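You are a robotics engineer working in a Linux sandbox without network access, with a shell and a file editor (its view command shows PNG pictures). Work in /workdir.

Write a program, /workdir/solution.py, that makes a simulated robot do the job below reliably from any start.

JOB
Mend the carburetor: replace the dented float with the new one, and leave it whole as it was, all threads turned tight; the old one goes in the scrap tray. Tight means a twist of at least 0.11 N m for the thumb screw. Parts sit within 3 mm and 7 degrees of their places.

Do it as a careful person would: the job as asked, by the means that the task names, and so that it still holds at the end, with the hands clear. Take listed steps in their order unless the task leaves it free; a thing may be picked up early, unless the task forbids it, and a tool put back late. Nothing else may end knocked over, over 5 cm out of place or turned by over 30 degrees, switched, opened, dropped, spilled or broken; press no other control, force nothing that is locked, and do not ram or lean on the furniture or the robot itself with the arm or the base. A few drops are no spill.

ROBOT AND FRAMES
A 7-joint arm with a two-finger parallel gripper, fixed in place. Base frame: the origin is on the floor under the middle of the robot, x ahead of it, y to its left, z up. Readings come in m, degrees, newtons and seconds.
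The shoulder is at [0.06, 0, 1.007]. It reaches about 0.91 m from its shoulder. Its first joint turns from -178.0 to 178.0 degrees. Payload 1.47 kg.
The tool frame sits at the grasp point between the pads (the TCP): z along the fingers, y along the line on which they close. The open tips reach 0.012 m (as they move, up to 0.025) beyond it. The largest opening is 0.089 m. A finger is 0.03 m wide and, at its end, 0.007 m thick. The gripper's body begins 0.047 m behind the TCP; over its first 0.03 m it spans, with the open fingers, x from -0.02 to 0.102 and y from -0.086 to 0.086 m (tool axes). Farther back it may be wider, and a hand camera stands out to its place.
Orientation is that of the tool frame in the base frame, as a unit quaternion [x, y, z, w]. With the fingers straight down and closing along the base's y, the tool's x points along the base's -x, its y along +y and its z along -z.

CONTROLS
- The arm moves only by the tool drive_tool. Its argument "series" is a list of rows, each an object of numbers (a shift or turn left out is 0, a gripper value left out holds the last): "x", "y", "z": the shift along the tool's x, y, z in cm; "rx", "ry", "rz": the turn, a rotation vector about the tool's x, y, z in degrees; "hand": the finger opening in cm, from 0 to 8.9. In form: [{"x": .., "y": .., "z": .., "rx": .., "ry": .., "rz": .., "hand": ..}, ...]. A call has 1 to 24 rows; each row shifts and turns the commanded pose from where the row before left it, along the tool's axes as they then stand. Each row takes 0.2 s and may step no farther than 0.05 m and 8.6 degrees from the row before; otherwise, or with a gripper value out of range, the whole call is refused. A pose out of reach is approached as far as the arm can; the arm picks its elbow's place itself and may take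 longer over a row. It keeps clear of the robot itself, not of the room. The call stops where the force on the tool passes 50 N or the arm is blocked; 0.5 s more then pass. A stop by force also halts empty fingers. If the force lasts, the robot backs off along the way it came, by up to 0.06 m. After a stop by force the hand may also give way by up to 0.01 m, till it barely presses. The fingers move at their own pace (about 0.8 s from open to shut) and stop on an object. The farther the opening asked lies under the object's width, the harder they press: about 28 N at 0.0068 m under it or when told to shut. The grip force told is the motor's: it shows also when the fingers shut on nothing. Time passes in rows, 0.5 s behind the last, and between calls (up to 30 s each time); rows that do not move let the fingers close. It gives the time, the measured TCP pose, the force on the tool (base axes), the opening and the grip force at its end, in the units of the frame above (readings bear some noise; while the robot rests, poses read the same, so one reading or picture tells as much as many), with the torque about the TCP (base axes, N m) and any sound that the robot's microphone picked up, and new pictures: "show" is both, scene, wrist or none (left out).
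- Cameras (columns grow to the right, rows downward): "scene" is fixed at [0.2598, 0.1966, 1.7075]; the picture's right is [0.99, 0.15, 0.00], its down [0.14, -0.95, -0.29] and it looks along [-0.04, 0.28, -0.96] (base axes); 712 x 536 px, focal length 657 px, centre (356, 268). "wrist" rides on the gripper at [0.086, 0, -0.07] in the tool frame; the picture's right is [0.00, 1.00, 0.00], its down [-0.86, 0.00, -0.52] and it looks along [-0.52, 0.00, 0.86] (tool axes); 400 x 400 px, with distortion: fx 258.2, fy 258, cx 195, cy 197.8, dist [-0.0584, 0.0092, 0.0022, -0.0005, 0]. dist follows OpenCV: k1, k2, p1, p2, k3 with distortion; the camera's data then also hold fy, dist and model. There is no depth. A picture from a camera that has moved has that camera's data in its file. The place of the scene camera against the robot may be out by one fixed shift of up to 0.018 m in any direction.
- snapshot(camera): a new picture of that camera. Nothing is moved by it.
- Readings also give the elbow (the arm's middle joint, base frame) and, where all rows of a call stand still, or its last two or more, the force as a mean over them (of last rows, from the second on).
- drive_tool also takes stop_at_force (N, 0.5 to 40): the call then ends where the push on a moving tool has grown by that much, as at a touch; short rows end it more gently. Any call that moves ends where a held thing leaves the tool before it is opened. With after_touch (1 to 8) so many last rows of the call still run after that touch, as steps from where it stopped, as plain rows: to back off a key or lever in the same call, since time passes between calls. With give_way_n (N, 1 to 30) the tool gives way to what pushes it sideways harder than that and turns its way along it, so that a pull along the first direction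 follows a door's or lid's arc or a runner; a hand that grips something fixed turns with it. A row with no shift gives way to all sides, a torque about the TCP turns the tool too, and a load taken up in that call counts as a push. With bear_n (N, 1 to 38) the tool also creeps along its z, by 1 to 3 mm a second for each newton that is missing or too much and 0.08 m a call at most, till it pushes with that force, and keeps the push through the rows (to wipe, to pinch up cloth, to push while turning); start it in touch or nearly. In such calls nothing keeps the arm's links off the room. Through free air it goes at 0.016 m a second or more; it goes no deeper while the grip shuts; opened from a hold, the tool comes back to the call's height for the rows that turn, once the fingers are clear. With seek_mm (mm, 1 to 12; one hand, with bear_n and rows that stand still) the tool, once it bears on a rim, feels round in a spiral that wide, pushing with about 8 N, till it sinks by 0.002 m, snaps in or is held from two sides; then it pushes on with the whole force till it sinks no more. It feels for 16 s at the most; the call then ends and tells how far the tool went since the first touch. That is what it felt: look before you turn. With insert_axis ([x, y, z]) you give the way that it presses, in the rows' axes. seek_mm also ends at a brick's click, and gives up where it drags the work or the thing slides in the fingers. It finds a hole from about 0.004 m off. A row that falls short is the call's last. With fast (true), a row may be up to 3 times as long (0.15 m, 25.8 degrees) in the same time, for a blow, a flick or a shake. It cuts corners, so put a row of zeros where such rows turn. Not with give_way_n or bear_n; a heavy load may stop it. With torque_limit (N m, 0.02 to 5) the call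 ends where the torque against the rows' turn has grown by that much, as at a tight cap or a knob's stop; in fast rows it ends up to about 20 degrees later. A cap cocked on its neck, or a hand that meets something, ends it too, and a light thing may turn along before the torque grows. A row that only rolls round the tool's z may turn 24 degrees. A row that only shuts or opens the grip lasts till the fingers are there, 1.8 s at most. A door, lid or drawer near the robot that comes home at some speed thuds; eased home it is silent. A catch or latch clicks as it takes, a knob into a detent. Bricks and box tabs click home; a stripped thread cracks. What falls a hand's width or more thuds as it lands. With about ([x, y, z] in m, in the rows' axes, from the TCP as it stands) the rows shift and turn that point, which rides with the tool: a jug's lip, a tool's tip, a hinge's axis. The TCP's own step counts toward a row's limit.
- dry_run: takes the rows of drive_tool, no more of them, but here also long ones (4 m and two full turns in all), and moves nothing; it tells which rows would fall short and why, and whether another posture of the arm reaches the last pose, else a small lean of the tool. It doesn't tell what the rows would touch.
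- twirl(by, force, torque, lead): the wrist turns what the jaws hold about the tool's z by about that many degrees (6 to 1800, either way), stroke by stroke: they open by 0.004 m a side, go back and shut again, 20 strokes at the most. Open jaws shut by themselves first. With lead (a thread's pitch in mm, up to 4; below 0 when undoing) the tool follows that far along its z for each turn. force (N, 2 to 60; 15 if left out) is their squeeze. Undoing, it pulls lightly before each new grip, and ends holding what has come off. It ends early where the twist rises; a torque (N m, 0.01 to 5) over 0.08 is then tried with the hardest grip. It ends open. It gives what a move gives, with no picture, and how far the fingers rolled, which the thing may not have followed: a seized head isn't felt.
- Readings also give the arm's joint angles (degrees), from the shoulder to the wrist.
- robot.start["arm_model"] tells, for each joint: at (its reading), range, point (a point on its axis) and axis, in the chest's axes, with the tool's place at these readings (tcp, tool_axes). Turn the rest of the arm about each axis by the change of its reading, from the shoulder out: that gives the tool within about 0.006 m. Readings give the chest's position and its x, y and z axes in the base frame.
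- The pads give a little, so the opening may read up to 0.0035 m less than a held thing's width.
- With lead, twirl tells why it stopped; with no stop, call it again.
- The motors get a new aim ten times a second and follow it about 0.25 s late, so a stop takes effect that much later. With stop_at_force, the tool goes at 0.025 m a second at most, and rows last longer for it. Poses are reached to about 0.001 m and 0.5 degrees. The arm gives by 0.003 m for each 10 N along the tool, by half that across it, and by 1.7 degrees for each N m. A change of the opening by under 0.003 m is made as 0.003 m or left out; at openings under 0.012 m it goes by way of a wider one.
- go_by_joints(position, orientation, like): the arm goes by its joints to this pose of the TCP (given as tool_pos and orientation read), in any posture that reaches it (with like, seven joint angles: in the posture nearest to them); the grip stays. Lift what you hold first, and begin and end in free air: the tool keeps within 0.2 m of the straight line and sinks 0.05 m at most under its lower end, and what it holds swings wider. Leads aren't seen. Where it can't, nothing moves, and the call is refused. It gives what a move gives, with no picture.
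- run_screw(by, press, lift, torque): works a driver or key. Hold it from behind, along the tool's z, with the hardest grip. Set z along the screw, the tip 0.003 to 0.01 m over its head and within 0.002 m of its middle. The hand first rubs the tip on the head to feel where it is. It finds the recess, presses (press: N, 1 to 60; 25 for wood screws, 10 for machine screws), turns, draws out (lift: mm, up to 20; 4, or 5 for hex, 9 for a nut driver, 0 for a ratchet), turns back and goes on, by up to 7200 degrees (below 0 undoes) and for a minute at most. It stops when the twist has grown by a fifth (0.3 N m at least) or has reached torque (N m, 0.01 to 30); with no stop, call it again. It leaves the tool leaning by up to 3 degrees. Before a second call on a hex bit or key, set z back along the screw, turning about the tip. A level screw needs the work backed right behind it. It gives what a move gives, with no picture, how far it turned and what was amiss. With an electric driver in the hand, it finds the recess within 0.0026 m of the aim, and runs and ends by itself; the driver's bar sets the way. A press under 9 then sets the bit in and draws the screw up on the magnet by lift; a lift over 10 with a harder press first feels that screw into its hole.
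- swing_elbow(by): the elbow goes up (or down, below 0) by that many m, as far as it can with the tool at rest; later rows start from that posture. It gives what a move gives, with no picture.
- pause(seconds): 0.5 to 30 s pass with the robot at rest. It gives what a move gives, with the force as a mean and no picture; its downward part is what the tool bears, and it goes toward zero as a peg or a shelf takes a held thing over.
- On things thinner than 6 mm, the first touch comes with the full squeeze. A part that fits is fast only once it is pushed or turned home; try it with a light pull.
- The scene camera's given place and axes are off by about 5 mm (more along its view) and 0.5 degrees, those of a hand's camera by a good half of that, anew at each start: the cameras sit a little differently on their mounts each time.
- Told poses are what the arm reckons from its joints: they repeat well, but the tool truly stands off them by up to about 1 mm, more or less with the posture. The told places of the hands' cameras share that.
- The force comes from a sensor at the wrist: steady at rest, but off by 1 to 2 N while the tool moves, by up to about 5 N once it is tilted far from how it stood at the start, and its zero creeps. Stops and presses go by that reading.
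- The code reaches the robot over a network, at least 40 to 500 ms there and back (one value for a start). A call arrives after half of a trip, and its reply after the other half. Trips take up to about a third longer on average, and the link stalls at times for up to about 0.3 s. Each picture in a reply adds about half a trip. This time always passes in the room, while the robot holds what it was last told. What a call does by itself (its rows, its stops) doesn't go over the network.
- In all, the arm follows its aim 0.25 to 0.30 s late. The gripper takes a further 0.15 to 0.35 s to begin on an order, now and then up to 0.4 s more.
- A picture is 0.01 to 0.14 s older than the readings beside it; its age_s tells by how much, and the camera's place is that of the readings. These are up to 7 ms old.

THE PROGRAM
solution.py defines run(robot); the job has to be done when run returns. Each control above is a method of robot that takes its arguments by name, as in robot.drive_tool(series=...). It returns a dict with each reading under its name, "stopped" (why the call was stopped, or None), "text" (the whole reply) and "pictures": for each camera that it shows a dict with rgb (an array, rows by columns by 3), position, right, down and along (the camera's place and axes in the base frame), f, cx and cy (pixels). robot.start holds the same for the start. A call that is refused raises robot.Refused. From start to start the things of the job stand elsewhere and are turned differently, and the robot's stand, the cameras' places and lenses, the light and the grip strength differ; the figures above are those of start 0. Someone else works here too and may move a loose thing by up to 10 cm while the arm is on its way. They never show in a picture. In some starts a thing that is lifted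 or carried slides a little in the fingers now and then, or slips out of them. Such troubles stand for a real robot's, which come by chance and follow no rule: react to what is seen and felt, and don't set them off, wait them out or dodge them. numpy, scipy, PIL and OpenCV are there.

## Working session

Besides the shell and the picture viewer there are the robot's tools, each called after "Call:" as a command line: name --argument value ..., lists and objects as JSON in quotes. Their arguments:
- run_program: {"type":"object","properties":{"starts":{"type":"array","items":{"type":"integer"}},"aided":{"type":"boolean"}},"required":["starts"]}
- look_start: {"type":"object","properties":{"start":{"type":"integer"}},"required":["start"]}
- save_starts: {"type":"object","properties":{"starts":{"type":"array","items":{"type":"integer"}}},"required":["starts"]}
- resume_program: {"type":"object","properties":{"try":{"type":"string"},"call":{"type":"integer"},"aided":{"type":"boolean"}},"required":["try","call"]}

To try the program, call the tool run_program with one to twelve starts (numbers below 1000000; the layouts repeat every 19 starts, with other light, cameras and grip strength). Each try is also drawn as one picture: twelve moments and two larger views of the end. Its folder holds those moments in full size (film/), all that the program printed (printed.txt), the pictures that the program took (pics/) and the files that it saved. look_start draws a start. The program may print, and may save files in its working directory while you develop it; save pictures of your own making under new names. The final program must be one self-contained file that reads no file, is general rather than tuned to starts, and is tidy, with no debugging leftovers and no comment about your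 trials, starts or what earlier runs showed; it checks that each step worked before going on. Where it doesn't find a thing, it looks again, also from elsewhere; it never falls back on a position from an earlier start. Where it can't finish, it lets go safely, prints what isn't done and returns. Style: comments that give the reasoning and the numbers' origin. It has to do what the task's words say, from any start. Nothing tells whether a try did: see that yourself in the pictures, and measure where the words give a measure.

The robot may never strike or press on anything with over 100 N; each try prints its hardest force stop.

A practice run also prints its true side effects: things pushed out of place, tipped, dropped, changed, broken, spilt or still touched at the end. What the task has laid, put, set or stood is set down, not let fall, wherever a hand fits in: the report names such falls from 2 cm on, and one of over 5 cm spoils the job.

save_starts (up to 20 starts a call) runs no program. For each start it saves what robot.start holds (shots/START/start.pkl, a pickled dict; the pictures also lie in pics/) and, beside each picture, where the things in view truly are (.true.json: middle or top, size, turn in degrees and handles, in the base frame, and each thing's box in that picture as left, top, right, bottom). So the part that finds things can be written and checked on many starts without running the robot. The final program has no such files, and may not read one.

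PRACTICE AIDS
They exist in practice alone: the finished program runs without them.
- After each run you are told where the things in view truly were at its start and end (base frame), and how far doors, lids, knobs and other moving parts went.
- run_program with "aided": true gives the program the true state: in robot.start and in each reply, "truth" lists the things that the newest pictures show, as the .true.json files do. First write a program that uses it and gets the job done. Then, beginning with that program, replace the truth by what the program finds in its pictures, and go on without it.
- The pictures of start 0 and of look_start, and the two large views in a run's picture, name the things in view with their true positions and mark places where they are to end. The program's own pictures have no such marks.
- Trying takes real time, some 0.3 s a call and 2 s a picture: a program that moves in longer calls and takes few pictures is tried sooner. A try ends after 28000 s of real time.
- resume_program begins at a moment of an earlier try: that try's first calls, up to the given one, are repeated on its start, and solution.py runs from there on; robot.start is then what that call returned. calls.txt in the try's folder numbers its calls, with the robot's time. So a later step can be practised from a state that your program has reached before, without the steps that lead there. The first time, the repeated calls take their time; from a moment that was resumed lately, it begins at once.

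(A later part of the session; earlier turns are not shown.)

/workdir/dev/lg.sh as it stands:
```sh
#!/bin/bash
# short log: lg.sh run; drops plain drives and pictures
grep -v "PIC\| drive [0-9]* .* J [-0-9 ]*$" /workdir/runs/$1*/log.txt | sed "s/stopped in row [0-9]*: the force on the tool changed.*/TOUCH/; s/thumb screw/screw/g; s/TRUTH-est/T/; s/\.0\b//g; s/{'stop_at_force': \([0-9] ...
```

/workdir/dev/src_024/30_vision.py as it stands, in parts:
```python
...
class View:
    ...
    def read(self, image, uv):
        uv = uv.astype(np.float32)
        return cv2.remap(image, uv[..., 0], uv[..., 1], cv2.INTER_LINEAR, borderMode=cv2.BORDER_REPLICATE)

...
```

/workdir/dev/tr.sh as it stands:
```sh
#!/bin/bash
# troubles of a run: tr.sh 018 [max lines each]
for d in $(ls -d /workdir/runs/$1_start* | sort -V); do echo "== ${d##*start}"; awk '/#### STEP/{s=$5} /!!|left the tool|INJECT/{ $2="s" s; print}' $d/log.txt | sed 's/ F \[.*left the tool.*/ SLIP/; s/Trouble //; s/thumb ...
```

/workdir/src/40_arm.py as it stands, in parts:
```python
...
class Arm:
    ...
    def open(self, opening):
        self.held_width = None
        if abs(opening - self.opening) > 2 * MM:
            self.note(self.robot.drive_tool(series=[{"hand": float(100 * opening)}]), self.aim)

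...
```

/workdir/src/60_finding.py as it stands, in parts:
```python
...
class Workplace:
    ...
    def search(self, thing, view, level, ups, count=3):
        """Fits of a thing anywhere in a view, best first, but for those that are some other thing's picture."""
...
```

Call:
run_program --starts '[59,62,63,64,65,66,67,68,69,70,71,72]' --aided true

```text
start 59: the program ran to its end; ended at 1388 s after 458 calls; force stops 0; side effects: none; picture: runs/026_start59/film.png
truly, at the start (base frame, m): new float middle [0.285, 0.305, 0.73], turned 0.0 degrees; air horn middle [0.308, 0.421, 0.854], turned -45.0 degrees; thumb screw middle [0.245, 0.429, 0.843], turned -45.0 degrees; thumb screw middle [0.315, 0.358, 0.843], turned -45.0 degrees; scrap top [0.125, 0.586, 0.724], turned -21.0 degrees; scrap tray middle [0.125, 0.586, 0.734], turned -21.0 degrees
truly, at the end (base frame, m): air horn middle [0.308, 0.421, 0.854], turned -45.0 degrees; thumb screw middle [0.245, 0.429, 0.843], turned -160.0 degrees; thumb screw middle [0.315, 0.358, 0.843], turned -125.0 degrees; dented float middle [0.125, 0.594, 0.734], turned -5.0 degrees; scrap top [0.125, 0.586, 0.724], turned -21.0 degrees; scrap tray middle [0.125, 0.586, 0.734], turned -21.0 degrees; leaflet middle [0.477, 0.687, 0.853], turned -53.0 degrees

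start 62: the program ran to its end; ended at 1406 s after 418 calls; force stops 0; side effects: none; picture: runs/026_start62/film.png
truly, at the start (base frame, m): new float middle [0.489, -0.075, 0.73], turned 178.0 degrees; air horn middle [0.466, 0.08, 0.854], turned -90.0 degrees; thumb screw middle [0.426, 0.13, 0.843], turned -90.0 degrees; thumb screw middle [0.426, 0.03, 0.843], turned -90.0 degrees; scrap top [0.551, 0.251, 0.724], turned -95.0 degrees; scrap tray middle [0.551, 0.251, 0.734], turned -95.0 degrees
truly, at the end (base frame, m): air horn middle [0.466, 0.081, 0.854], turned -90.0 degrees; thumb screw middle [0.426, 0.13, 0.843], turned 174.0 degrees; thumb screw middle [0.426, 0.03, 0.843], turned 162.0 degrees; dented float middle [0.557, 0.255, 0.734], turned -65.0 degrees; scrap top [0.551, 0.251, 0.724], turned -95.0 degrees; scrap tray middle [0.551, 0.251, 0.734], turned -95.0 degrees; leaflet middle [0.781, 0.195, 0.853], turned -89.0 degrees; screw block middle [0.561, -0.089, 0.729], turned -90.0 degrees

start 63: the program ran to its end; ended at 1342 s after 420 calls; force stops 0; side effects: none; picture: runs/026_start63/film.png
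truly, at the start (base frame, m): new float middle [0.384, 0.205, 0.73], turned -34.0 degrees; air horn middle [0.344, 0.386, 0.854], turned -45.0 degrees; thumb screw middle [0.28, 0.393, 0.843], turned -45.0 degrees; thumb screw middle [0.351, 0.322, 0.843], turned -45.0 degrees; scrap top [0.287, 0.611, 0.724], turned -54.0 degrees; lead boot middle [0.687, 0.065, 0.865], turned -45.0 degrees; coil lead middle [0.648, 0.118, 0.816]; lead boot middle [0.54, 0.052, 0.729], turned -46.0 degrees; lead boot middle [0.562, -0.019, 0.729], turned 45.0 degrees; lead boot middle [0.609, 0.028, 0.729], turned 45.0 degrees; screw block middle [0.53, 0.332, 0.729], turned -45.0 degrees; lead boot middle [0.578, -0.081, 0.729], turned 45.0 degrees; lead boot middle [0.624, -0.035, 0.729], turned 45.0 degrees
truly, at the end (base frame, m): air horn middle [0.344, 0.386, 0.854], turned -45.0 degrees; thumb screw middle [0.28, 0.393, 0.843], turned -178.0 degrees; thumb screw middle [0.351, 0.322, 0.843], turned -163.0 degrees; dented float middle [0.287, 0.619, 0.734], turned -9.0 degrees; scrap top [0.287, 0.611, 0.724], turned -54.0 degrees; scrap tray middle [0.287, 0.611, 0.734], turned -54.0 degrees; leaflet middle [0.611, 0.493, 0.853], turned -34.0 degrees; screw block middle [0.531, 0.332, 0.729], turned -45.0 degrees

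start 64: the program ran to its end; ended at 1278 s after 413 calls; force stops 0; side effects: none; picture: runs/026_start64/film.png
truly, at the start (base frame, m): new float middle [0.513, 0.247, 0.73], turned -120.0 degrees; air horn middle [0.379, 0.351, 0.854], turned -45.0 degrees; thumb screw middle [0.315, 0.358, 0.843], turned -45.0 degrees; thumb screw middle [0.386, 0.287, 0.843], turned -45.0 degrees; scrap top [0.217, 0.471, 0.724], turned -25.0 degrees; scrap tray middle [0.217, 0.471, 0.734], turned -25.0 degrees; leaflet middle [0.525, 0.645, 0.853], turned -33.0 degrees
truly, at the end (base frame, m): air horn middle [0.379, 0.351, 0.854], turned -45.0 degrees; thumb screw middle [0.315, 0.358, 0.843], turned -65.0 degrees; thumb screw middle [0.386, 0.287, 0.843], turned -157.0 degrees; dented float middle [0.217, 0.479, 0.734], turned -8.0 degrees; scrap top [0.217, 0.471, 0.724], turned -25.0 degrees; scrap tray middle [0.217, 0.471, 0.734], turned -25.0 degrees; leaflet middle [0.525, 0.645, 0.853], turned -33.0 degrees; screw block middle [0.566, 0.297, 0.729], turned -45.0 degrees

start 65: the program ran to its end; ended at 524 s after 149 calls; force stops 0; side effects: none; picture: runs/026_start65/film.png
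truly, at the start (base frame, m): new float middle [0.572, 0.157, 0.73], turned 93.0 degrees; air horn middle [0.616, 0.28, 0.854], turned -90.0 degrees; thumb screw middle [0.576, 0.33, 0.843], turned -90.0 degrees; thumb screw middle [0.576, 0.23, 0.843], turned -90.0 degrees; scrap top [0.487, 0.259, 0.724], turned -7.0 degrees; scrap tray middle [0.487, 0.259, 0.734], turned -7.0 degrees; lead boot middle [0.518, -0.095, 0.729], turned -91.0 degrees; coil lead middle [0.642, -0.124, 0.816]; lead boot middle [0.632, -0.19, 0.865], turned -90.0 degrees; lead boot middle [0.484, -0.161, 0.729], turned 0.0 degrees
truly, at the end (base frame, m): new float middle [0.572, 0.157, 0.73], turned 93.0 degrees; air horn middle [0.616, 0.28, 0.854], turned -90.0 degrees; thumb screw middle [0.576, 0.33, 0.843], turned -90.0 degrees; thumb screw middle [0.685, -0.121, 0.73], turned -95.0 degrees; scrap top [0.487, 0.259, 0.724], turned -7.0 degrees; lead boot middle [0.632, -0.19, 0.865], turned -90.0 degrees; coil lead middle [0.642, -0.124, 0.816]; lead boot middle [0.55, -0.161, 0.729], turned 0.0 degrees; lead boot middle [0.517, -0.216, 0.729], turned 0.0 degrees; lead boot middle [0.518, -0.095, 0.729], turned -91.0 degrees; lead boot middle [0.484, -0.161, 0.729], turned 0.0 degrees; wiring chart middle [0.919, -0.41, 0.853], turned -90.0 degrees; lead boot middle [0.451, -0.216, 0.729], turned 0.0 degrees; screw block middle [0.71, 0.11, 0.729], turned -90.0 degrees
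Stopped: there is no way to take the thumb screw. Not done: take out the first screw; take out the second screw; lift off the air horn; lift out the baffle; put the dented float in the tray; fit the new float; put the baffle back; put the air horn back; tighten the first screw; tighten the second screw; see that the dented float is still in the tray.
While withdrawing: the arm cannot get there.
While withdrawing: the arm cannot get there.
While withdrawing: the arm cannot get there.

start 66: the program ran to its end; ended at 1469 s after 459 calls; force stops 0; side effects: none; picture: runs/026_start66/film.png
truly, at the start (base frame, m): new float middle [0.429, 0.137, 0.73], turned -133.0 degrees; air horn middle [0.466, 0.03, 0.854], turned -90.0 degrees; thumb screw middle [0.426, 0.08, 0.843], turned -90.0 degrees; thumb screw middle [0.426, -0.02, 0.843], turned -90.0 degrees; scrap top [0.573, 0.219, 0.724], turned -115.0 degrees; lead boot middle [0.482, -0.44, 0.865], turned -90.0 degrees; coil lead middle [0.492, -0.374, 0.816]; lead boot middle [0.368, -0.345, 0.729], turned -91.0 degrees; lead boot middle [0.4, -0.411, 0.729], turned 0.0 degrees; lead boot middle [0.334, -0.411, 0.729], turned 0.0 degrees; screw block middle [0.56, -0.14, 0.729], turned -90.0 degrees; lead boot middle [0.367, -0.466, 0.729], turned 0.0 degrees; lead boot middle [0.301, -0.466, 0.729], turned 0.0 degrees
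truly, at the end (base frame, m): air horn middle [0.466, 0.03, 0.854], turned -90.0 degrees; thumb screw middle [0.426, 0.08, 0.843], turned 70.0 degrees; thumb screw middle [0.426, -0.02, 0.843], turned 35.0 degrees; dented float middle [0.581, 0.219, 0.734], turned -85.0 degrees; scrap top [0.573, 0.219, 0.724], turned -115.0 degrees; scrap tray middle [0.573, 0.219, 0.734], turned -115.0 degrees; leaflet middle [0.789, 0.059, 0.853], turned -86.0 degrees; screw block middle [0.561, -0.14, 0.729], turned -91.0 degrees

start 67: the program ran to its end; ended at 1516 s after 454 calls; force stops 0; side effects: none; picture: runs/026_start67/film.png
truly, at the start (base frame, m): new float middle [0.464, 0.067, 0.73], turned 44.0 degrees; air horn middle [0.466, 0.23, 0.854], turned -90.0 degrees; thumb screw middle [0.426, 0.28, 0.843], turned -90.0 degrees; thumb screw middle [0.426, 0.18, 0.843], turned -90.0 degrees; scrap top [0.506, 0.454, 0.724], turned -95.0 degrees
truly, at the end (base frame, m): air horn middle [0.466, 0.23, 0.854], turned -90.0 degrees; thumb screw middle [0.426, 0.18, 0.843], turned -171.0 degrees; dented float middle [0.513, 0.459, 0.734], turned -64.0 degrees; scrap top [0.506, 0.454, 0.724], turned -95.0 degrees; scrap tray middle [0.506, 0.454, 0.734], turned -95.0 degrees; leaflet middle [0.745, 0.367, 0.853], turned -83.0 degrees; screw block middle [0.559, 0.06, 0.729], turned -89.0 degrees

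start 68: the program ran to its end; ended at 1423 s after 430 calls; force stops 0; side effects: none; picture: runs/026_start68/film.png
truly, at the start (base frame, m): new float middle [0.052, 0.579, 0.73], turned 100.0 degrees; air horn middle [0.238, 0.563, 0.854], turned -45.0 degrees; thumb screw middle [0.174, 0.57, 0.843], turned -45.0 degrees; thumb screw middle [0.245, 0.499, 0.843], turned -45.0 degrees; scrap top [0.109, 0.679, 0.724], turned -33.0 degrees; lead boot middle [0.433, 0.229, 0.729], turned -46.0 degrees; coil lead middle [0.542, 0.295, 0.816]; lead boot middle [0.581, 0.242, 0.865], turned -45.0 degrees; lead boot middle [0.456, 0.158, 0.729], turned 45.0 degrees; lead boot middle [0.503, 0.204, 0.729], turned 45.0 degrees; screw block middle [0.424, 0.509, 0.729], turned -45.0 degrees; lead boot middle [0.472, 0.095, 0.729], turned 45.0 degrees
truly, at the end (base frame, m): air horn middle [0.238, 0.563, 0.854], turned -45.0 degrees; thumb screw middle [0.174, 0.57, 0.843], turned -140.0 degrees; thumb screw middle [0.245, 0.499, 0.843], turned -165.0 degrees; dented float middle [0.113, 0.684, 0.734], turned -18.0 degrees; scrap top [0.109, 0.679, 0.724], turned -33.0 degrees; scrap tray middle [0.109, 0.679, 0.734], turned -33.0 degrees; leaflet middle [0.415, 0.817, 0.853], turned -40.0 degrees; screw block middle [0.428, 0.508, 0.729], turned -46.0 degrees

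start 69: the program ran to its end; ended at 1790 s after 572 calls; force stops 0; side effects: none; picture: runs/026_start69/film.png
truly, at the start (base frame, m): new float middle [0.343, 0.338, 0.73], turned -88.0 degrees; air horn middle [0.344, 0.457, 0.854], turned -45.0 degrees; thumb screw middle [0.28, 0.464, 0.843], turned -45.0 degrees; thumb screw middle [0.351, 0.393, 0.843], turned -45.0 degrees; scrap top [0.219, 0.387, 0.724], turned -157.0 degrees; scrap tray middle [0.219, 0.387, 0.734], turned -157.0 degrees
truly, at the end (base frame, m): air horn middle [0.343, 0.457, 0.854], turned -45.0 degrees; thumb screw middle [0.28, 0.464, 0.843], turned -153.0 degrees; thumb screw middle [0.351, 0.393, 0.843], turned -86.0 degrees; dented float middle [0.215, 0.392, 0.734], turned 38.0 degrees; scrap top [0.219, 0.387, 0.724], turned -157.0 degrees; scrap tray middle [0.219, 0.387, 0.734], turned -157.0 degrees; screw block middle [0.533, 0.403, 0.729], turned -44.0 degrees

start 70: the program ran to its end; ended at 1347 s after 413 calls; force stops 0; side effects: none; picture: runs/026_start70/film.png
truly, at the start (base frame, m): new float middle [0.481, 0.166, 0.73], turned -80.0 degrees; air horn middle [0.379, 0.351, 0.854], turned -45.0 degrees; thumb screw middle [0.315, 0.358, 0.843], turned -45.0 degrees; thumb screw middle [0.386, 0.287, 0.843], turned -45.0 degrees; scrap top [0.317, 0.52, 0.724], turned -57.0 degrees
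truly, at the end (base frame, m): air horn middle [0.379, 0.35, 0.854], turned -45.0 degrees; thumb screw middle [0.386, 0.287, 0.843], turned -148.0 degrees; dented float middle [0.319, 0.528, 0.734], turned -12.0 degrees; scrap top [0.317, 0.52, 0.724], turned -57.0 degrees; scrap tray middle [0.317, 0.52, 0.734], turned -57.0 degrees; leaflet middle [0.549, 0.657, 0.853], turned -43.0 degrees; screw block middle [0.566, 0.296, 0.729], turned -45.0 degrees

start 71: the program ran to its end; ended at 1539 s after 440 calls; force stops 0; side effects: none; picture: runs/026_start71/film.png
truly, at the start (base frame, m): new float middle [0.225, 0.429, 0.73], turned 41.0 degrees; air horn middle [0.379, 0.351, 0.854], turned -45.0 degrees; thumb screw middle [0.315, 0.358, 0.843], turned -45.0 degrees; thumb screw middle [0.386, 0.287, 0.843], turned -45.0 degrees; scrap top [0.257, 0.574, 0.724], turned -72.0 degrees
truly, at the end (base frame, m): air horn middle [0.379, 0.351, 0.854], turned -45.0 degrees; thumb screw middle [0.386, 0.287, 0.843], turned -142.0 degrees; dented float middle [0.261, 0.582, 0.734], turned -26.0 degrees; scrap top [0.257, 0.574, 0.724], turned -72.0 degrees; scrap tray middle [0.257, 0.574, 0.734], turned -72.0 degrees; leaflet middle [0.541, 0.594, 0.853], turned -38.0 degrees

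start 72: the program ran to its end; ended at 1478 s after 424 calls; force stops 0; side effects: none; picture: runs/026_start72/film.png
truly, at the start (base frame, m): new float middle [0.318, -0.27, 0.73], turned 92.0 degrees; air horn middle [0.466, -0.12, 0.854], turned -90.0 degrees; thumb screw middle [0.426, -0.07, 0.843], turned -90.0 degrees; thumb screw middle [0.426, -0.17, 0.843], turned -90.0 degrees; scrap top [0.517, 0.057, 0.724], turned -82.0 degrees
truly, at the end (base frame, m): air horn middle [0.466, -0.12, 0.854], turned -90.0 degrees; thumb screw middle [0.426, -0.07, 0.843], turned -159.0 degrees; thumb screw middle [0.426, -0.17, 0.843], turned -121.0 degrees; dented float middle [0.525, 0.06, 0.734], turned -82.0 degrees; scrap top [0.517, 0.057, 0.724], turned -82.0 degrees; scrap tray middle [0.517, 0.057, 0.734], turned -82.0 degrees; leaflet middle [0.756, -0.132, 0.853], turned -83.0 degrees; screw block middle [0.561, -0.289, 0.729], turned -90.0 degrees
```

```bash
cd /workdir; dev/tr.sh 026 8; cat dev/L.sh; dev/L.sh 026_start65 20 150 190 | head -90
```

```text
== 59
== 62
== 63
== 64
== 65
  52 s1 drive 24 [121.2 26.3 61.6 | -156.5 0.0 179.8] SLIP 
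  69 s1 !! plan screw Seat OutOfReach there is no way to take the screw x8
== 66
== 67
  268 s6 drive 17 [122.6 -7.9 43.8 | -170.1 -0.0 -179.8] SLIP 
== 68
== 69
  296 s6 !! put Layover OutOfReach the arm fell short 
  296 s6 !! put Layover Cramped there is no room to put the new float down 
  299 s6 !! put Anywhere OutOfReach the arm cannot get there 
== 70
== 71
  315 s8 !! pick air horn the air horn is not where it was 
== 72
#!/bin/bash
# L.sh run from to [width]
W=400 /workdir/dev/lg.sh $1 | awk -v a=$2 -v b=$3 '$1>=a && $1<=b' | sed "s/cpu.*//; s/{'bear_n[^}]*}/SEEK/; s/taken [^]]*] //; s/^ *\([0-9]*\) [0-9.]*/\1/; s/-0\b\([^.]\)/0\1/g; s/screw block/block/g; s/ 0 0\]/]/g; s/would fall short: row [0-9, ]*//; s/the commanded pose.*//; s/stopped in row [0-9]*: //" | cut -c1-${4:-170}
22 = search scrap tray [18.8 -125.4 -115 | -96.3]0.96 [-90.3 255.3 -115 | 178.6]0.08 
22 = search block [169.6 93.6 -115 | 179.8]1.00 [69.5 279.1 -115 | 168.6]0.38 
22 = search new float [122.4 -36.4 -104.7 | -175.8]0.72 [122.6 -36.7 -104.7 | 2.2]0.43 
22 cal [1.1 -1.7 -3.2 | -0.2 0 -0.3] C [615 281.6 836.2 | -89.9] [('scrap tray', '[18.8 -125.4 -115 | -96.3]'), ('block', '[169.6 93.6 -115 | 179.8]'), ('new float', '[122.4 -36.4 -104.7 | -
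22 #### STEP 1 take out the first screw
22 > locate block
25 = search block [170.5 93.9 -115 | 180]1.00 [170.5 93.9 -115 | 180]1.00 
31 = search block [170.5 93.9 -115 | 180]1.00 [170.5 93.9 -115 | 180]1.00 
31 = refine block [170.5 94 -115 | 180] sup 1.00 seen 1.00 col 1.00 T [ 1.3 0.6 -1.1] yaw 0 tilt 0 
31 = recognise block [170.5 94 -115 | 180] 1.00 
31 > bring screw Seat
32 = plan screw Seat grip [0 0 17.1 | 0 0 180] cost 0+0+1 tool [50 -40 35.1 | 119.9 0 180] to [192.5 94 -67.9 | 105 0 180] open 0.032 -> Seat 
32 > pick screw
38 = confirm screw True [50 -40 18 | 119.9] d [ 0.1 0.3 -0. ] 2.7 sup 0.83 seen 0.88 col 0.94 T [ 1.5 0.7 -1.2] yaw 0 tilt 0
41 = confirm screw True [50 -39.9 18 | 119.9] d [ 0.5 -0.2 -0. ] 7.2 sup 0.80 seen 0.75 col 0.95 T [ 1.2 0.8 -1.2] yaw 0 tilt 0
43 > unscrew screw
44 twirl 0  [51.3 -39.7 37.7 | -59.5 0.4 -179.5] F [-0.2, 0.1, 0.3] w 0.0295 J -13 30 44 102 -25 58 -170 {'ft_torque': [-0.01, -0.03, -0.01], 'grip_force': 0.1, 'fingers rolled': -900, 'stro
46 twirl 0  [50.9 -38.9 39.5 | -59.3 0.2 -179.9] F [-0.2, 0.2, 0.2] w 0.0295 J -11 30 42 101 -23 58 -172 {'ft_torque': [-0.03, -0.03, 0], 'grip_force': 0.1, 'fingers rolled': -780, 'strokes'
48 twirl 0  [51.2 -39 46.3 | -59.4 0.4 179.8] F [-0.1, 0.2, 0] w 0.0196 J -11 28 41 101 -21 58 -173 it has come off its thread and is still held {'ft_torque': [-0.02, -0.02, -0.01], 'grip_fo
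49 > put Seat
52 drive 24 [121.2 26.3 61.6 | -156.5 0 179.8] F [-0.1, 0.3, 0.3] w 0 J -2 31 22 89 -12 62 -91 the held thing left the tool; 
52 !! put Seat Trouble it slipped out of the fingers
53 > locate screw
56 = search screw [132.6 -41.8 -105.2 | 120.1 -90 -116.3]0.00 [132.6 -41.8 -105.2 | 120.1 -90 -71.3]0.00 
59 = search screw [403.5 79.2 -105.2 | 120.8 -90 144]1.00 [403.8 79.1 -105.2 | 120.2 -90 143.3]0.96 
59 = search screw [329 64.5 -0.2 | 120.1 -90 25]0.54 [330.4 66.3 -0.2 | 120.1 -90 43.8]0.48 
62 = search screw [381.9 79.1 -0.4 | 120 -90 110.2]0.32 [382.9 78 -0.4 | 120.3 -90 -104]0.30 
69 = search screw [381.9 79.1 -0.4 | 120 -90 110.2]0.32 [382.9 78 -0.4 | 120.3 -90 -104]0.30 
69 = search screw [380.7 78.7 -10.4 | 90.1 0 180]0.32 [188.6 97.8 -85 | -179.7]0.00 
69 = search screw [374.5 80.2 9.6 | 89.5]0.21 [188.6 97.8 -85 | -179.7]0.00 
69 = refine screw [403.4 79.2 -105.2 | 119.2 -90 144.3] sup 0.95 seen 1.00 col 0.91 T [ 0.4 -0.2 -1. ] yaw -5 tilt 90 
69 = recognise screw [403.4 79.2 -105.2 | 119.2 -90 144.3] 0.95 
69 !! plan screw Seat OutOfReach there is no way to take the screw
69 > locate screw
72 = search screw [403.1 79 -105.2 | 119.9 -90 144.3]1.00 [403.1 79 -105.2 | 119.1 -90 145.1]0.96 
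80 = search screw [403.1 79 -105.2 | 119.9 -90 144.3]1.00 [403.1 79 -105.2 | 119.1 -90 145.1]0.96 
80 = search screw [403.1 79 -105.2 | 119.1 -90 145.1]0.96 [402.8 76.5 -109 | 90.9 0 180]0.93 
80 = search screw [403.1 79 -105.2 | 119.1 -90 145.1]0.96 [403.5 78.1 -89 | 106.2]0.87 
80 = refine screw [403.1 78.9 -105.2 | 119.3 -90 145.3] sup 0.98 seen 1.00 col 0.91 T [ 0.6 0.1 -1. ] yaw -5 tilt 90 
80 = recognise screw [403.1 78.9 -105.2 | 119.3 -90 145.3] 0.98 
80 !! plan screw Seat OutOfReach there is no way to take the screw
80 > locate screw
83 = search screw [403.7 79.1 -105.2 | 120 -90 143]1.00 [403.4 79 -105.2 | 119.9 -90 144.1]0.96 
91 = search screw [403.7 79.1 -105.2 | 120 -90 143]1.00 [403.4 79 -105.2 | 119.9 -90 144.1]0.96 
91 = search screw [403.6 79.1 -105.2 | 119.1 -90 144.5]0.96 [403.5 76.5 -109 | 90.5 0 180]0.79 
91 = search screw [403.6 79.1 -105.2 | 119.1 -90 144.5]0.96 [404 77.8 -89 | 107.3]0.73 
91 = refine screw [403.2 78.8 -105.2 | 119.5 -90 144.9] sup 0.95 seen 1.00 col 0.91 T [ 0.5 0.2 -1. ] yaw -5 tilt 90 
91 = recognise screw [403.2 78.8 -105.2 | 119.5 -90 144.9] 0.95 
91 !! plan screw Seat OutOfReach there is no way to take the screw
91 > locate screw
94 = search screw [403.2 79 -105.2 | 120 -90 144]0.96 [403.2 79 -105.2 | 119.4 -90 144.5]0.96 
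102 = search screw [403.2 79 -105.2 | 120 -90 144]0.96 [403.2 79 -105.2 | 119.4 -90 144.5]0.96 
102 = search screw [403.2 79 -105.2 | 119.4 -90 144.5]0.96 [402.8 76.6 -109 | 91.2 0 180]0.79 
102 = search screw [403.2 79 -105.2 | 119.4 -90 144.5]0.96 [403.5 78 -89 | 106.4]0.80 
102 = refine screw [403 78.8 -105.2 | 119.9 -90 144.5] sup 0.96 seen 1.00 col 0.91 T [ 0.7 0.3 -1. ] yaw -5 tilt 90 
102 = recognise screw [403 78.8 -105.2 | 119.9 -90 144.5] 0.96 
102 !! plan screw Seat OutOfReach there is no way to take the screw
102 #### STEP 1 take out the first screw
102 > bring screw Seat
102 > locate screw
105 = search screw [402.9 79 -105.2 | 119.9 -90 144.3]0.96 [403 79 -105.2 | 119.7 -90 144.5]0.96 
113 = search screw [402.9 79 -105.2 | 119.9 -90 144.3]0.96 [403 79 -105.2 | 119.7 -90 144.5]0.96 
113 = search screw [403 79 -105.2 | 119.7 -90 144.5]0.96 [402.8 76.4 -109 | 91.5 0 180]0.79 
113 = search screw [403 79 -105.2 | 119.7 -90 144.5]0.96 [403.4 78 -89 | 105.8]0.73 
113 = refine screw [402.8 78.9 -105.2 | 119.2 -90 145.3] sup 0.95 seen 1.00 col 0.91 T [ 0.9 0.1 -1. ] yaw -5 tilt 90 
113 = recognise screw [402.8 78.9 -105.2 | 119.2 -90 145.3] 0.95 
113 !! plan screw Seat OutOfReach there is no way to take the screw
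113 > locate screw
116 = search screw [403.2 79.1 -105.2 | 119.9 -90 142.9]0.96 [403.1 79.1 -105.2 | 119.9 -90 143.8]0.96 
124 = search screw [403.2 79.1 -105.2 | 119.9 -90 142.9]0.96 [403.1 79.1 -105.2 | 119.9 -90 143.8]0.96 
124 = search screw [403.1 79.2 -105.2 | 119 -90 144.7]0.96 [403.1 76.7 -109 | 90.1 0 180]0.71 
124 = search screw [403.1 79.2 -105.2 | 119 -90 144.7]0.96 [403.5 77.9 -89 | 107]0.67 
124 = refine screw [402.8 78.7 -105.2 | 120 -90 144.2] sup 0.90 seen 1.00 col 0.91 T [ 1. 0.3 -1. ] yaw -5 tilt 90 
124 = recognise screw [402.8 78.7 -105.2 | 120 -90 144.2] 0.90 
124 !! plan screw Seat OutOfReach there is no way to take the screw
124 > locate screw
127 = search screw [403.5 78.9 -105.2 | 119.9 -90 143.5]0.96 [403.4 78.9 -105.2 | 119.8 -90 143.7]0.93 
135 = search screw [403.5 78.9 -105.2 | 119.9 -90 143.5]0.96 [403.4 78.9 -105.2 | 119.8 -90 143.7]0.93 
135 = search screw [403.4 78.9 -105.2 | 119.8 -90 143.7]0.93 [403 76.3 -109 | 91.3 0 180]0.86 
135 = search screw [403.4 78.9 -105.2 | 119.8 -90 143.7]0.93 [403.6 78 -89 | 105.4]0.73 
135 = refine screw [403.1 78.5 -105.2 | 119.5 -90 144.5] sup 0.95 seen 1.00 col 0.91 T [ 0.7 0.5 -1. ] yaw -5 tilt 90 
135 = recognise screw [403.1 78.5 -105.2 | 119.5 -90 144.5] 0.95 
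135 !! plan screw Seat OutOfReach there is no way to take the screw
135 > locate screw
138 = search screw [402.8 79.2 -105.2 | 119.9 -90 144.1]0.96 [402.8 79.2 -105.2 | 119.3 -90 144.5]0.96 
146 = search screw [402.8 79.2 -105.2 | 119.9 -90 144.1]0.96 [402.8 79.2 -105.2 | 119.3 -90 144.5]0.96 
146 = search screw [402.8 79.2 -105.2 | 119.3 -90 144.5]0.96 [402.4 76.5 -109 | 91.3 0 180]0.86 
146 = search screw [402.8 79.2 -105.2 | 119.3 -90 144.5]0.96 [403 77.7 -89 | 108]0.67 
146 = refine screw [402.8 78.8 -105.2 | 119.5 -90 145.3] sup 0.96 seen 1.00 col 0.91 T [ 0.8 0.2 -1. ] yaw -5 tilt 90 
146 = recognise screw [402.8 78.8 -105.2 | 119.5 -90 145.3] 0.96 
```

View /workdir/runs/026_start65/film.png

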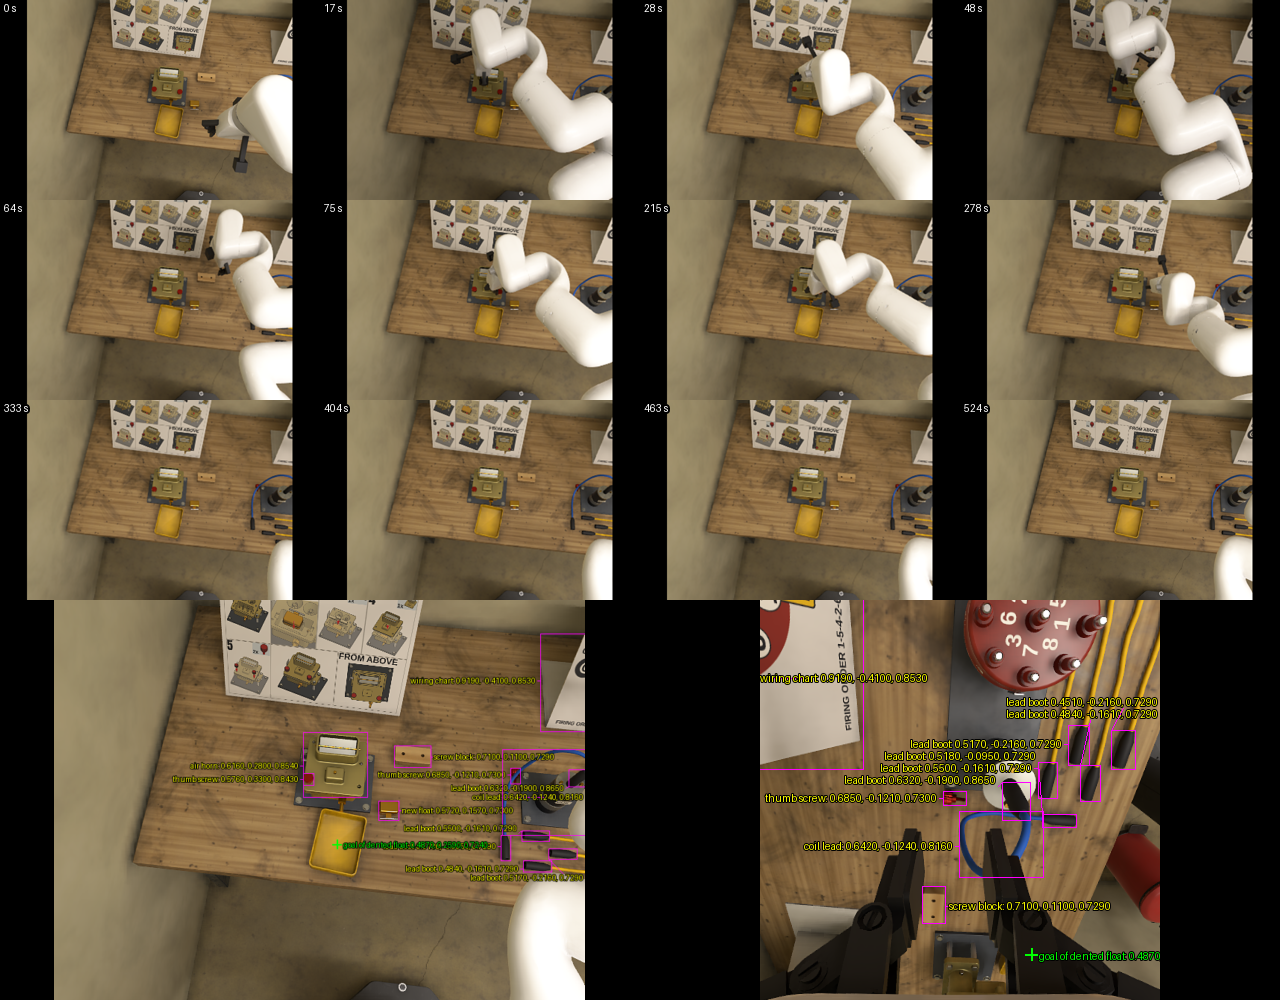

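```bash
cd /workdir && cat > dev/t25.py <<'E'
import glob,re
for f in sorted(glob.glob('runs/0*_start*/log.txt')):
    if int(f[5:8])<16: continue
    L=open(f).read().split('\n'); step=None
    for i,l in enumerate(L):
        m=re.search(r'#### STEP (\d+)',l)
        if m: step=int(m.group(1))
        if ('left the tool' in l or 'INJECT' in l) and step in (1,2,9,10):
            inj='INJECT' in l
            if not inj and any('INJECT' in x for x in L[i-3:i]): continue
            src=l if not inj else L[i+1]
            at=re.search(r'\[(-?[\d.]+ -?[\d.]+ -?[\d.]+) \|',src)
            nxt=[x for x in L[i:i+400] if 'recognise thumb screw' in x and float(x.split(']')[1].split()[0])>.5]
            to=re.search(r'\[([^\]]*)\]',nxt[0]).group(1) if nxt else None
            print(f[5:16],'inj' if inj else 'NAT','s',step,at and at.group(1),'->',to)
E
python3 dev/t25.py; grep -l "left the tool" runs/0{16,18,24,26}_*/log.txt | wc -l; for f in $(grep -l "left the tool" runs/0{16,18,24,26}_*/log.txt); do echo $f $(awk '/#### STEP/{s=$5} /left the tool/{printf "s%s ", s}' $f); done
```

```text
11
runs/016_start3/log.txt s6
runs/016_start4/log.txt s1
runs/018_start17/log.txt s9
runs/018_start8/log.txt s2
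runs/018_start9/log.txt s10 s10
runs/024_start58/log.txt s3
runs/024_start60/log.txt s6
runs/024_start61/log.txt s10
runs/024_start62/log.txt s1
runs/026_start65/log.txt s1
runs/026_start67/log.txt s6Traceback (most recent call last):
  File "/workdir/dev/t25.py", line 13, in <module>
    nxt=[x for x in L[i:i+400] if 'recognise thumb screw' in x and float(x.split(']')[1].split()[0])>.5]
                                                                   ~~~~~^^^^^^^^^^^^^^^^^^^^^^^^^^^^
ValueError: could not convert string to float: 'cpu'
```

```bash
cd /workdir && dev/L.sh 026_start69 270 330 200 | grep -v search | head -50; grep -n "drive\|go_by" runs/026_start69/log.txt | awk '$2>=290 && $2<=303' | cut -c1-210; tail -8 runs/026_start65/log.txt | cut -c1-250
```

```text
271 drive 9 f3 [-182.5 40.7 -85.6 | 162.8 14.8 -179.7] F [0.2, -0.1, -0.2] w 0.0407 J 73 60 7 60 -16 72 -34 TOUCH
271 = lower Layover True gap 0 target [-175 45 -104.7 | 162.5] 
273 > locate new float
282 = refine new float [-174.4 45.9 -100.8 | -16.8 0 180] sup 0.77 seen 1.00 col 0.96 T [-0.3 -0.9 -5.1] yaw 163 tilt 0 
282 = recognise new float [-174.4 45.9 -100.8 | -16.8 0 180] 0.77 
283 = plan new float Seat grip [0 7.1 -15.4 | 90 -15 0] cost 0+29+77 tool [-176.5 39.1 -85.4 | -106.8 15 -180] to [174.6 -97.8 -89.1 | 36.7 -60 180] open 0.054 -> Layover 
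283 > pick new float
287 = confirm new float True [-174.4 45.9 -100.8 | -16.8 0 180] d [ 0.8 1.3 -0. ] 0.1 sup 0.51 seen 1.00 col 0.93 T [-0.3 -0.9 -5.1] yaw 163 tilt 0
290 = confirm new float True [-174.4 45.9 -100.8 | -16.8 0 180] d [ 1.1 1.4 -0. ] 1.6 sup 0.41 seen 1.00 col 0.83 T [-0.3 -0.9 -5.1] yaw 163 tilt 0
292 > put Layover
296 drive 13 [140.6 -85.4 42.4 | 56.9 -52.8 -179.8] F [0, -0.9, -1.4] w 0.042 J 134 25 -62 155 67 -28 -3 {'out of reach, approached as far as the arm can': "row 10 (row 10: the arm would meet the robo
296 !! put Layover OutOfReach the arm fell short
296 > put Layover
296 !! put Layover Cramped there is no room to put the new float down
296 > put Anywhere
297 REFUSED go_by_joints it found no way there; nothing moved
299 dry (row 2: the arm is stretched; short by 0.018 m and 0 degrees; another posture of the arm reaches the last pose)
299 !! put Anywhere OutOfReach the arm cannot get there
299 > put Anywhere
300 REFUSED go_by_joints it found no way there; nothing moved
306 = regard [2.1 0 14 | -90 0 -26.6] (0.58 [-4.6 0.1 3.5] 0) (0.91 [ 5.3 0.1 -2.8] 11.6) T [-4.6 0.7 -8.2] yaw 87 tilt 68 
308 = regard [-3.2 0 16.8 | -90 0 -15] (0.77 [-13.9 -0.2 15.1] 0) (0.90 [-8.6 0.1 10.1] 3.8) T [-3.8 0.4 -2.3] yaw 87 tilt 56 
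310 drive 6 f3 [191.4 -130.2 -86.4 | 177.3 -52.9 -179.9] F [0.3, -0.5, -1.3] w 0.042 J 124 -78 -112 124 -31 57 -98 TOUCH
310 = lower Anywhere True gap 0.4 target [180 -130 -99.4 | -92.9 -0.1 112.2] 
312 > locate new float
314 go_by 0 [191.7 -130.8 7.4 | 177.2 -53 -179.9] F [0.7, -0.3, -1.5] w 0.054 J 10 19 1 124 45 76 -147 
322 go_by 0 [176.1 -155.8 14.5 | 81.5 -25 179.9] F [0.3, -0.7, -1.2] w 0.054 J 36 -17 2 168 2 4 -1 
329 = refine new float [182 -129 -101.2 | 87.7 0 90] sup 0.90 seen 1.00 col 0.81 T [-0.8 -0.6 -1.2] yaw 87 tilt 90 
329 = recognise new float [182 -129 -101.2 | 87.7 0 90] 0.90 
330 = plan new float Seat grip [0 17.4 12.9 | -90 -60 180] cost 16.3+34+47 tool [195 -129.5 -83.8 | -2.3 30 180] to [-179 32.2 -85.4 | 72.5 -45 180] open 0.054 -> Layover 
330 > pick new float
363: 291  922.8     drive 1  [-176.6 38.8 -85.4 | -106.7 15.1 180.0] F [0.6, -0.5, -1.2] w 0.042 J 56 46 22 94 -44 39 -103  
364: 292  925.9     drive 11 {'stop_at_force': 14} [-176.6 39.1 -43.6 | -106.7 15.1 180.0] F [-0.1, -0.4, -1.4] w 0.042 J 55 41 25 95 -41 43 -106  
366: 294  928.1     drive 4  [-176.0 38.3 42.9 | -106.8 14.9 180.0] F [0.3, -0.5, -1.3] w 0.042 J 52 34 30 93 -35 52 -111  
367: 295  933.7     drive 24  [50.9 -50.9 42.6 | 112.6 -33.4 180.0] F [0.4, -0.6, -1.9] w 0.042 J 31 -2 28 146 62 6 -69  
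368: 296  938.6     drive 13  [140.6 -85.4 42.4 | 56.9 -52.8 -179.8] F [0.0, -0.9, -1.4] w 0.042 J 134 25 -62 155 67 -28 -3  {'out of reach, approached as far as the arm can': "row 10 (row 10: the arm would mee
373: 297  939.6     drive 1  [141.0 -85.3 42.6 | 56.9 -52.8 -179.8] F [-0.1, -1.0, -1.4] w 0.042 J 134 25 -62 155 67 -28 -3  
374: 297  939.6     REFUSED go_by_joints it found no way there; nothing moved
375: 298  941.0     drive 1  [141.0 -85.3 42.6 | 56.9 -52.8 -179.8] F [-0.1, -0.9, -1.4] w 0.042 J 134 25 -62 155 67 -28 -3  
379: 300  942.4     drive 1  [141.0 -85.3 42.6 | 56.9 -52.8 -179.8] F [0.0, -0.9, -1.4] w 0.042 J 134 25 -62 155 67 -28 -3  
380: 300  942.4     REFUSED go_by_joints it found no way there; nothing moved
381: 301  943.8     drive 1  [141.0 -85.3 42.6 | 56.9 -52.8 -179.8] F [0.1, -0.9, -1.5] w 0.042 J 134 25 -62 155 67 -28 -3  
382: 303  945.2     drive 1  [141.5 -85.6 58.6 | 56.9 -52.8 -179.8] F [0.3, -0.7, -1.5] w 0.042 J 139 23 -67 154 74 -27 -12  
 146  511.9       = search thumb screw [402.8 79.2 -105.2 | 119.3 -90.0 144.5]0.96 [402.4 76.5 -109.0 | 91.3 0.0 180.0]0.86 
 146  511.9       = search thumb screw [402.8 79.2 -105.2 | 119.3 -90.0 144.5]0.96 [403.0 77.7 -89.0 | 108.0 0.0 -0.0]0.67 
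 146  511.9       = refine thumb screw [402.8 78.8 -105.2 | 119.5 -90.0 145.3] sup 0.96 seen 1.00 col 0.91 TRUTH-est [ 0.8  0.2 -1. ] yaw -5 tilt 90 
 146  511.9     = recognise thumb screw [402.8 78.8 -105.2 | 119.5 -90.0 145.3] 0.96 cpu 4.0
 146  511.9   !! plan thumb screw Seat OutOfReach there is no way to take the thumb screw
 147  511.9 dry would fall short: row 1 (row 1: the arm is stretched; short by 0.045 m and 0.0 degrees; no clear posture reaches the last pose from here; it does with
 148  511.9 dry would fall short: row 1 (row 1: the arm is stretched; short by 0.045 m and 0.0 degrees; no clear posture reaches the last pose from here; it does with
 149  511.9 dry would fall short: row 1 (row 1: the arm is stretched; short by 0.045 m and 0.0 degrees; no clear posture reaches the last pose from here; it does with
```

```bash
cd /workdir && sed -i "s/float(x.split('\]')\[1\].split()\[0\])>.5/float((x.split(']')[-1].replace('None','').split()+['0'])[-1] if 'None' in x else x.split(']')[1].split()[0])>.5 and 'None' not in x/" dev/t25.py && python3 dev/t25.py;  dev/L.sh 026_start69 235 420 200 | grep  "plan\|recognise\|STEP\|refine\|!!\|lower" | head -50
```

```text
238 = refine dented float [-37.9 -137.7 -100.7 | 82.6] sup 0.92 seen 1.00 col 0.54 T [-1.4 -0.5 -1.2] yaw 83 tilt 0 
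238 #### STEP 6 fit the new float
251 = refine new float [79.2 -88.7 -104.7 | -42.9] sup 0.83 seen 0.99 col 0.96 T [-0.8 -1.2 -1.2] yaw -43 tilt 0 
251 = recognise new float [79.2 -88.7 -104.7 | -42.9] 0.83 
252 = plan new float Seat grip [4.9 6.5 18.5 | 0 15 180] cost 66.3+71+17 tool [87.3 -87.3 -86.2 | -42.9 15 180] to [-181.7 40.3 -86.2 | 162.5 15 -180] open 0.053 -> Layover 
271 = lower Layover True gap 0 target [-175 45 -104.7 | 162.5] 
282 = refine new float [-174.4 45.9 -100.8 | -16.8 0 180] sup 0.77 seen 1.00 col 0.96 T [-0.3 -0.9 -5.1] yaw 163 tilt 0 
282 = recognise new float [-174.4 45.9 -100.8 | -16.8 0 180] 0.77 
283 = plan new float Seat grip [0 7.1 -15.4 | 90 -15 0] cost 0+29+77 tool [-176.5 39.1 -85.4 | -106.8 15 -180] to [174.6 -97.8 -89.1 | 36.7 -60 180] open 0.054 -> Layover 
296 !! put Layover OutOfReach the arm fell short
296 !! put Layover Cramped there is no room to put the new float down
299 !! put Anywhere OutOfReach the arm cannot get there
310 = lower Anywhere True gap 0.4 target [180 -130 -99.4 | -92.9 -0.1 112.2] 
329 = refine new float [182 -129 -101.2 | 87.7 0 90] sup 0.90 seen 1.00 col 0.81 T [-0.8 -0.6 -1.2] yaw 87 tilt 90 
329 = recognise new float [182 -129 -101.2 | 87.7 0 90] 0.90 
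330 = plan new float Seat grip [0 17.4 12.9 | -90 -60 180] cost 16.3+34+47 tool [195 -129.5 -83.8 | -2.3 30 180] to [-179 32.2 -85.4 | 72.5 -45 180] open 0.054 -> Layover 
347 = lower Layover True gap 1.6 target [-175 45 -102.4 | 162.5 0 15] 
358 = refine new float [-175.3 43.9 -100.9 | -16.9 0 180] sup 0.78 seen 1.00 col 0.97 T [-0.7 -0.3 -5. ] yaw 163 tilt 0 
358 = recognise new float [-175.3 43.9 -100.9 | -16.9 0 180] 0.78 
359 = plan new float Seat grip [0 3 -15.9 | -90] cost 0+2+3 tool [-176.2 41 -84.9 | 73.1 0 180] to [177 -82.2 -88.8 | 133.1 0 -180] open 0.054 -> Layover 
376 = lower Layover True gap 2.6 target [175 -80 -104.7 | 43.1 0 180] 
390 = refine new float [174.2 -77.7 -104.7 | -137] sup 0.81 seen 1.00 col 0.98 T [-1. -1.2 -1.2] yaw -137 tilt 0 
390 = recognise new float [174.2 -77.7 -104.7 | -137] 0.81 
391 = plan new float Seat grip [0 3 15.9 | 90 0 180] cost 0+13+8 tool [176.2 -79.9 -88.8 | -47 0 180] to [-0.1 -30.6 -3.1 | 90 0 -180] open 0.054 -> Seat 
407 = lower Seat True gap 0.2 target [-0.1 -33.6 -19 | 0] 
418 = refine new float [0.4 -33.4 -19 | -0.4] sup 0.72 seen 1.00 col 0.92 T [-0.2 0.5 -0.9] yaw 0 tilt 0 
418 #### STEP 7 put the baffle back
419 = plan baffle Seat grip [0 0 19.1 | 90 0 180] cost 0+0+1 tool [160.7 5.1 -83.9 | 89.9 0 -180] to [-0.1 -24 25.8 | 90 0 -180] open 0.034 -> Seat Traceback (most recent call last):
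  File "/workdir/dev/t25.py", line 13, in <module>
    nxt=[x for x in L[i:i+400] if 'recognise thumb screw' in x and float((x.split(']')[-1].replace('None','').split()+['0'])[-1] if 'None' in x else x.split(']')[1].split()[0])>.5 and 'None' not in x]
                                                                   ~~~~~^^^^^^^^^^^^^^^^^^^^^^^^^^^^^^^^^^^^^^^^^^^^^^^^^^^^^^^^^^^^^^^^^^^^^^^^^^^^^^^^^^^^^^^^^^^^^^^^^^^^^^^^
ValueError: could not convert string to float: 'cpu'
```

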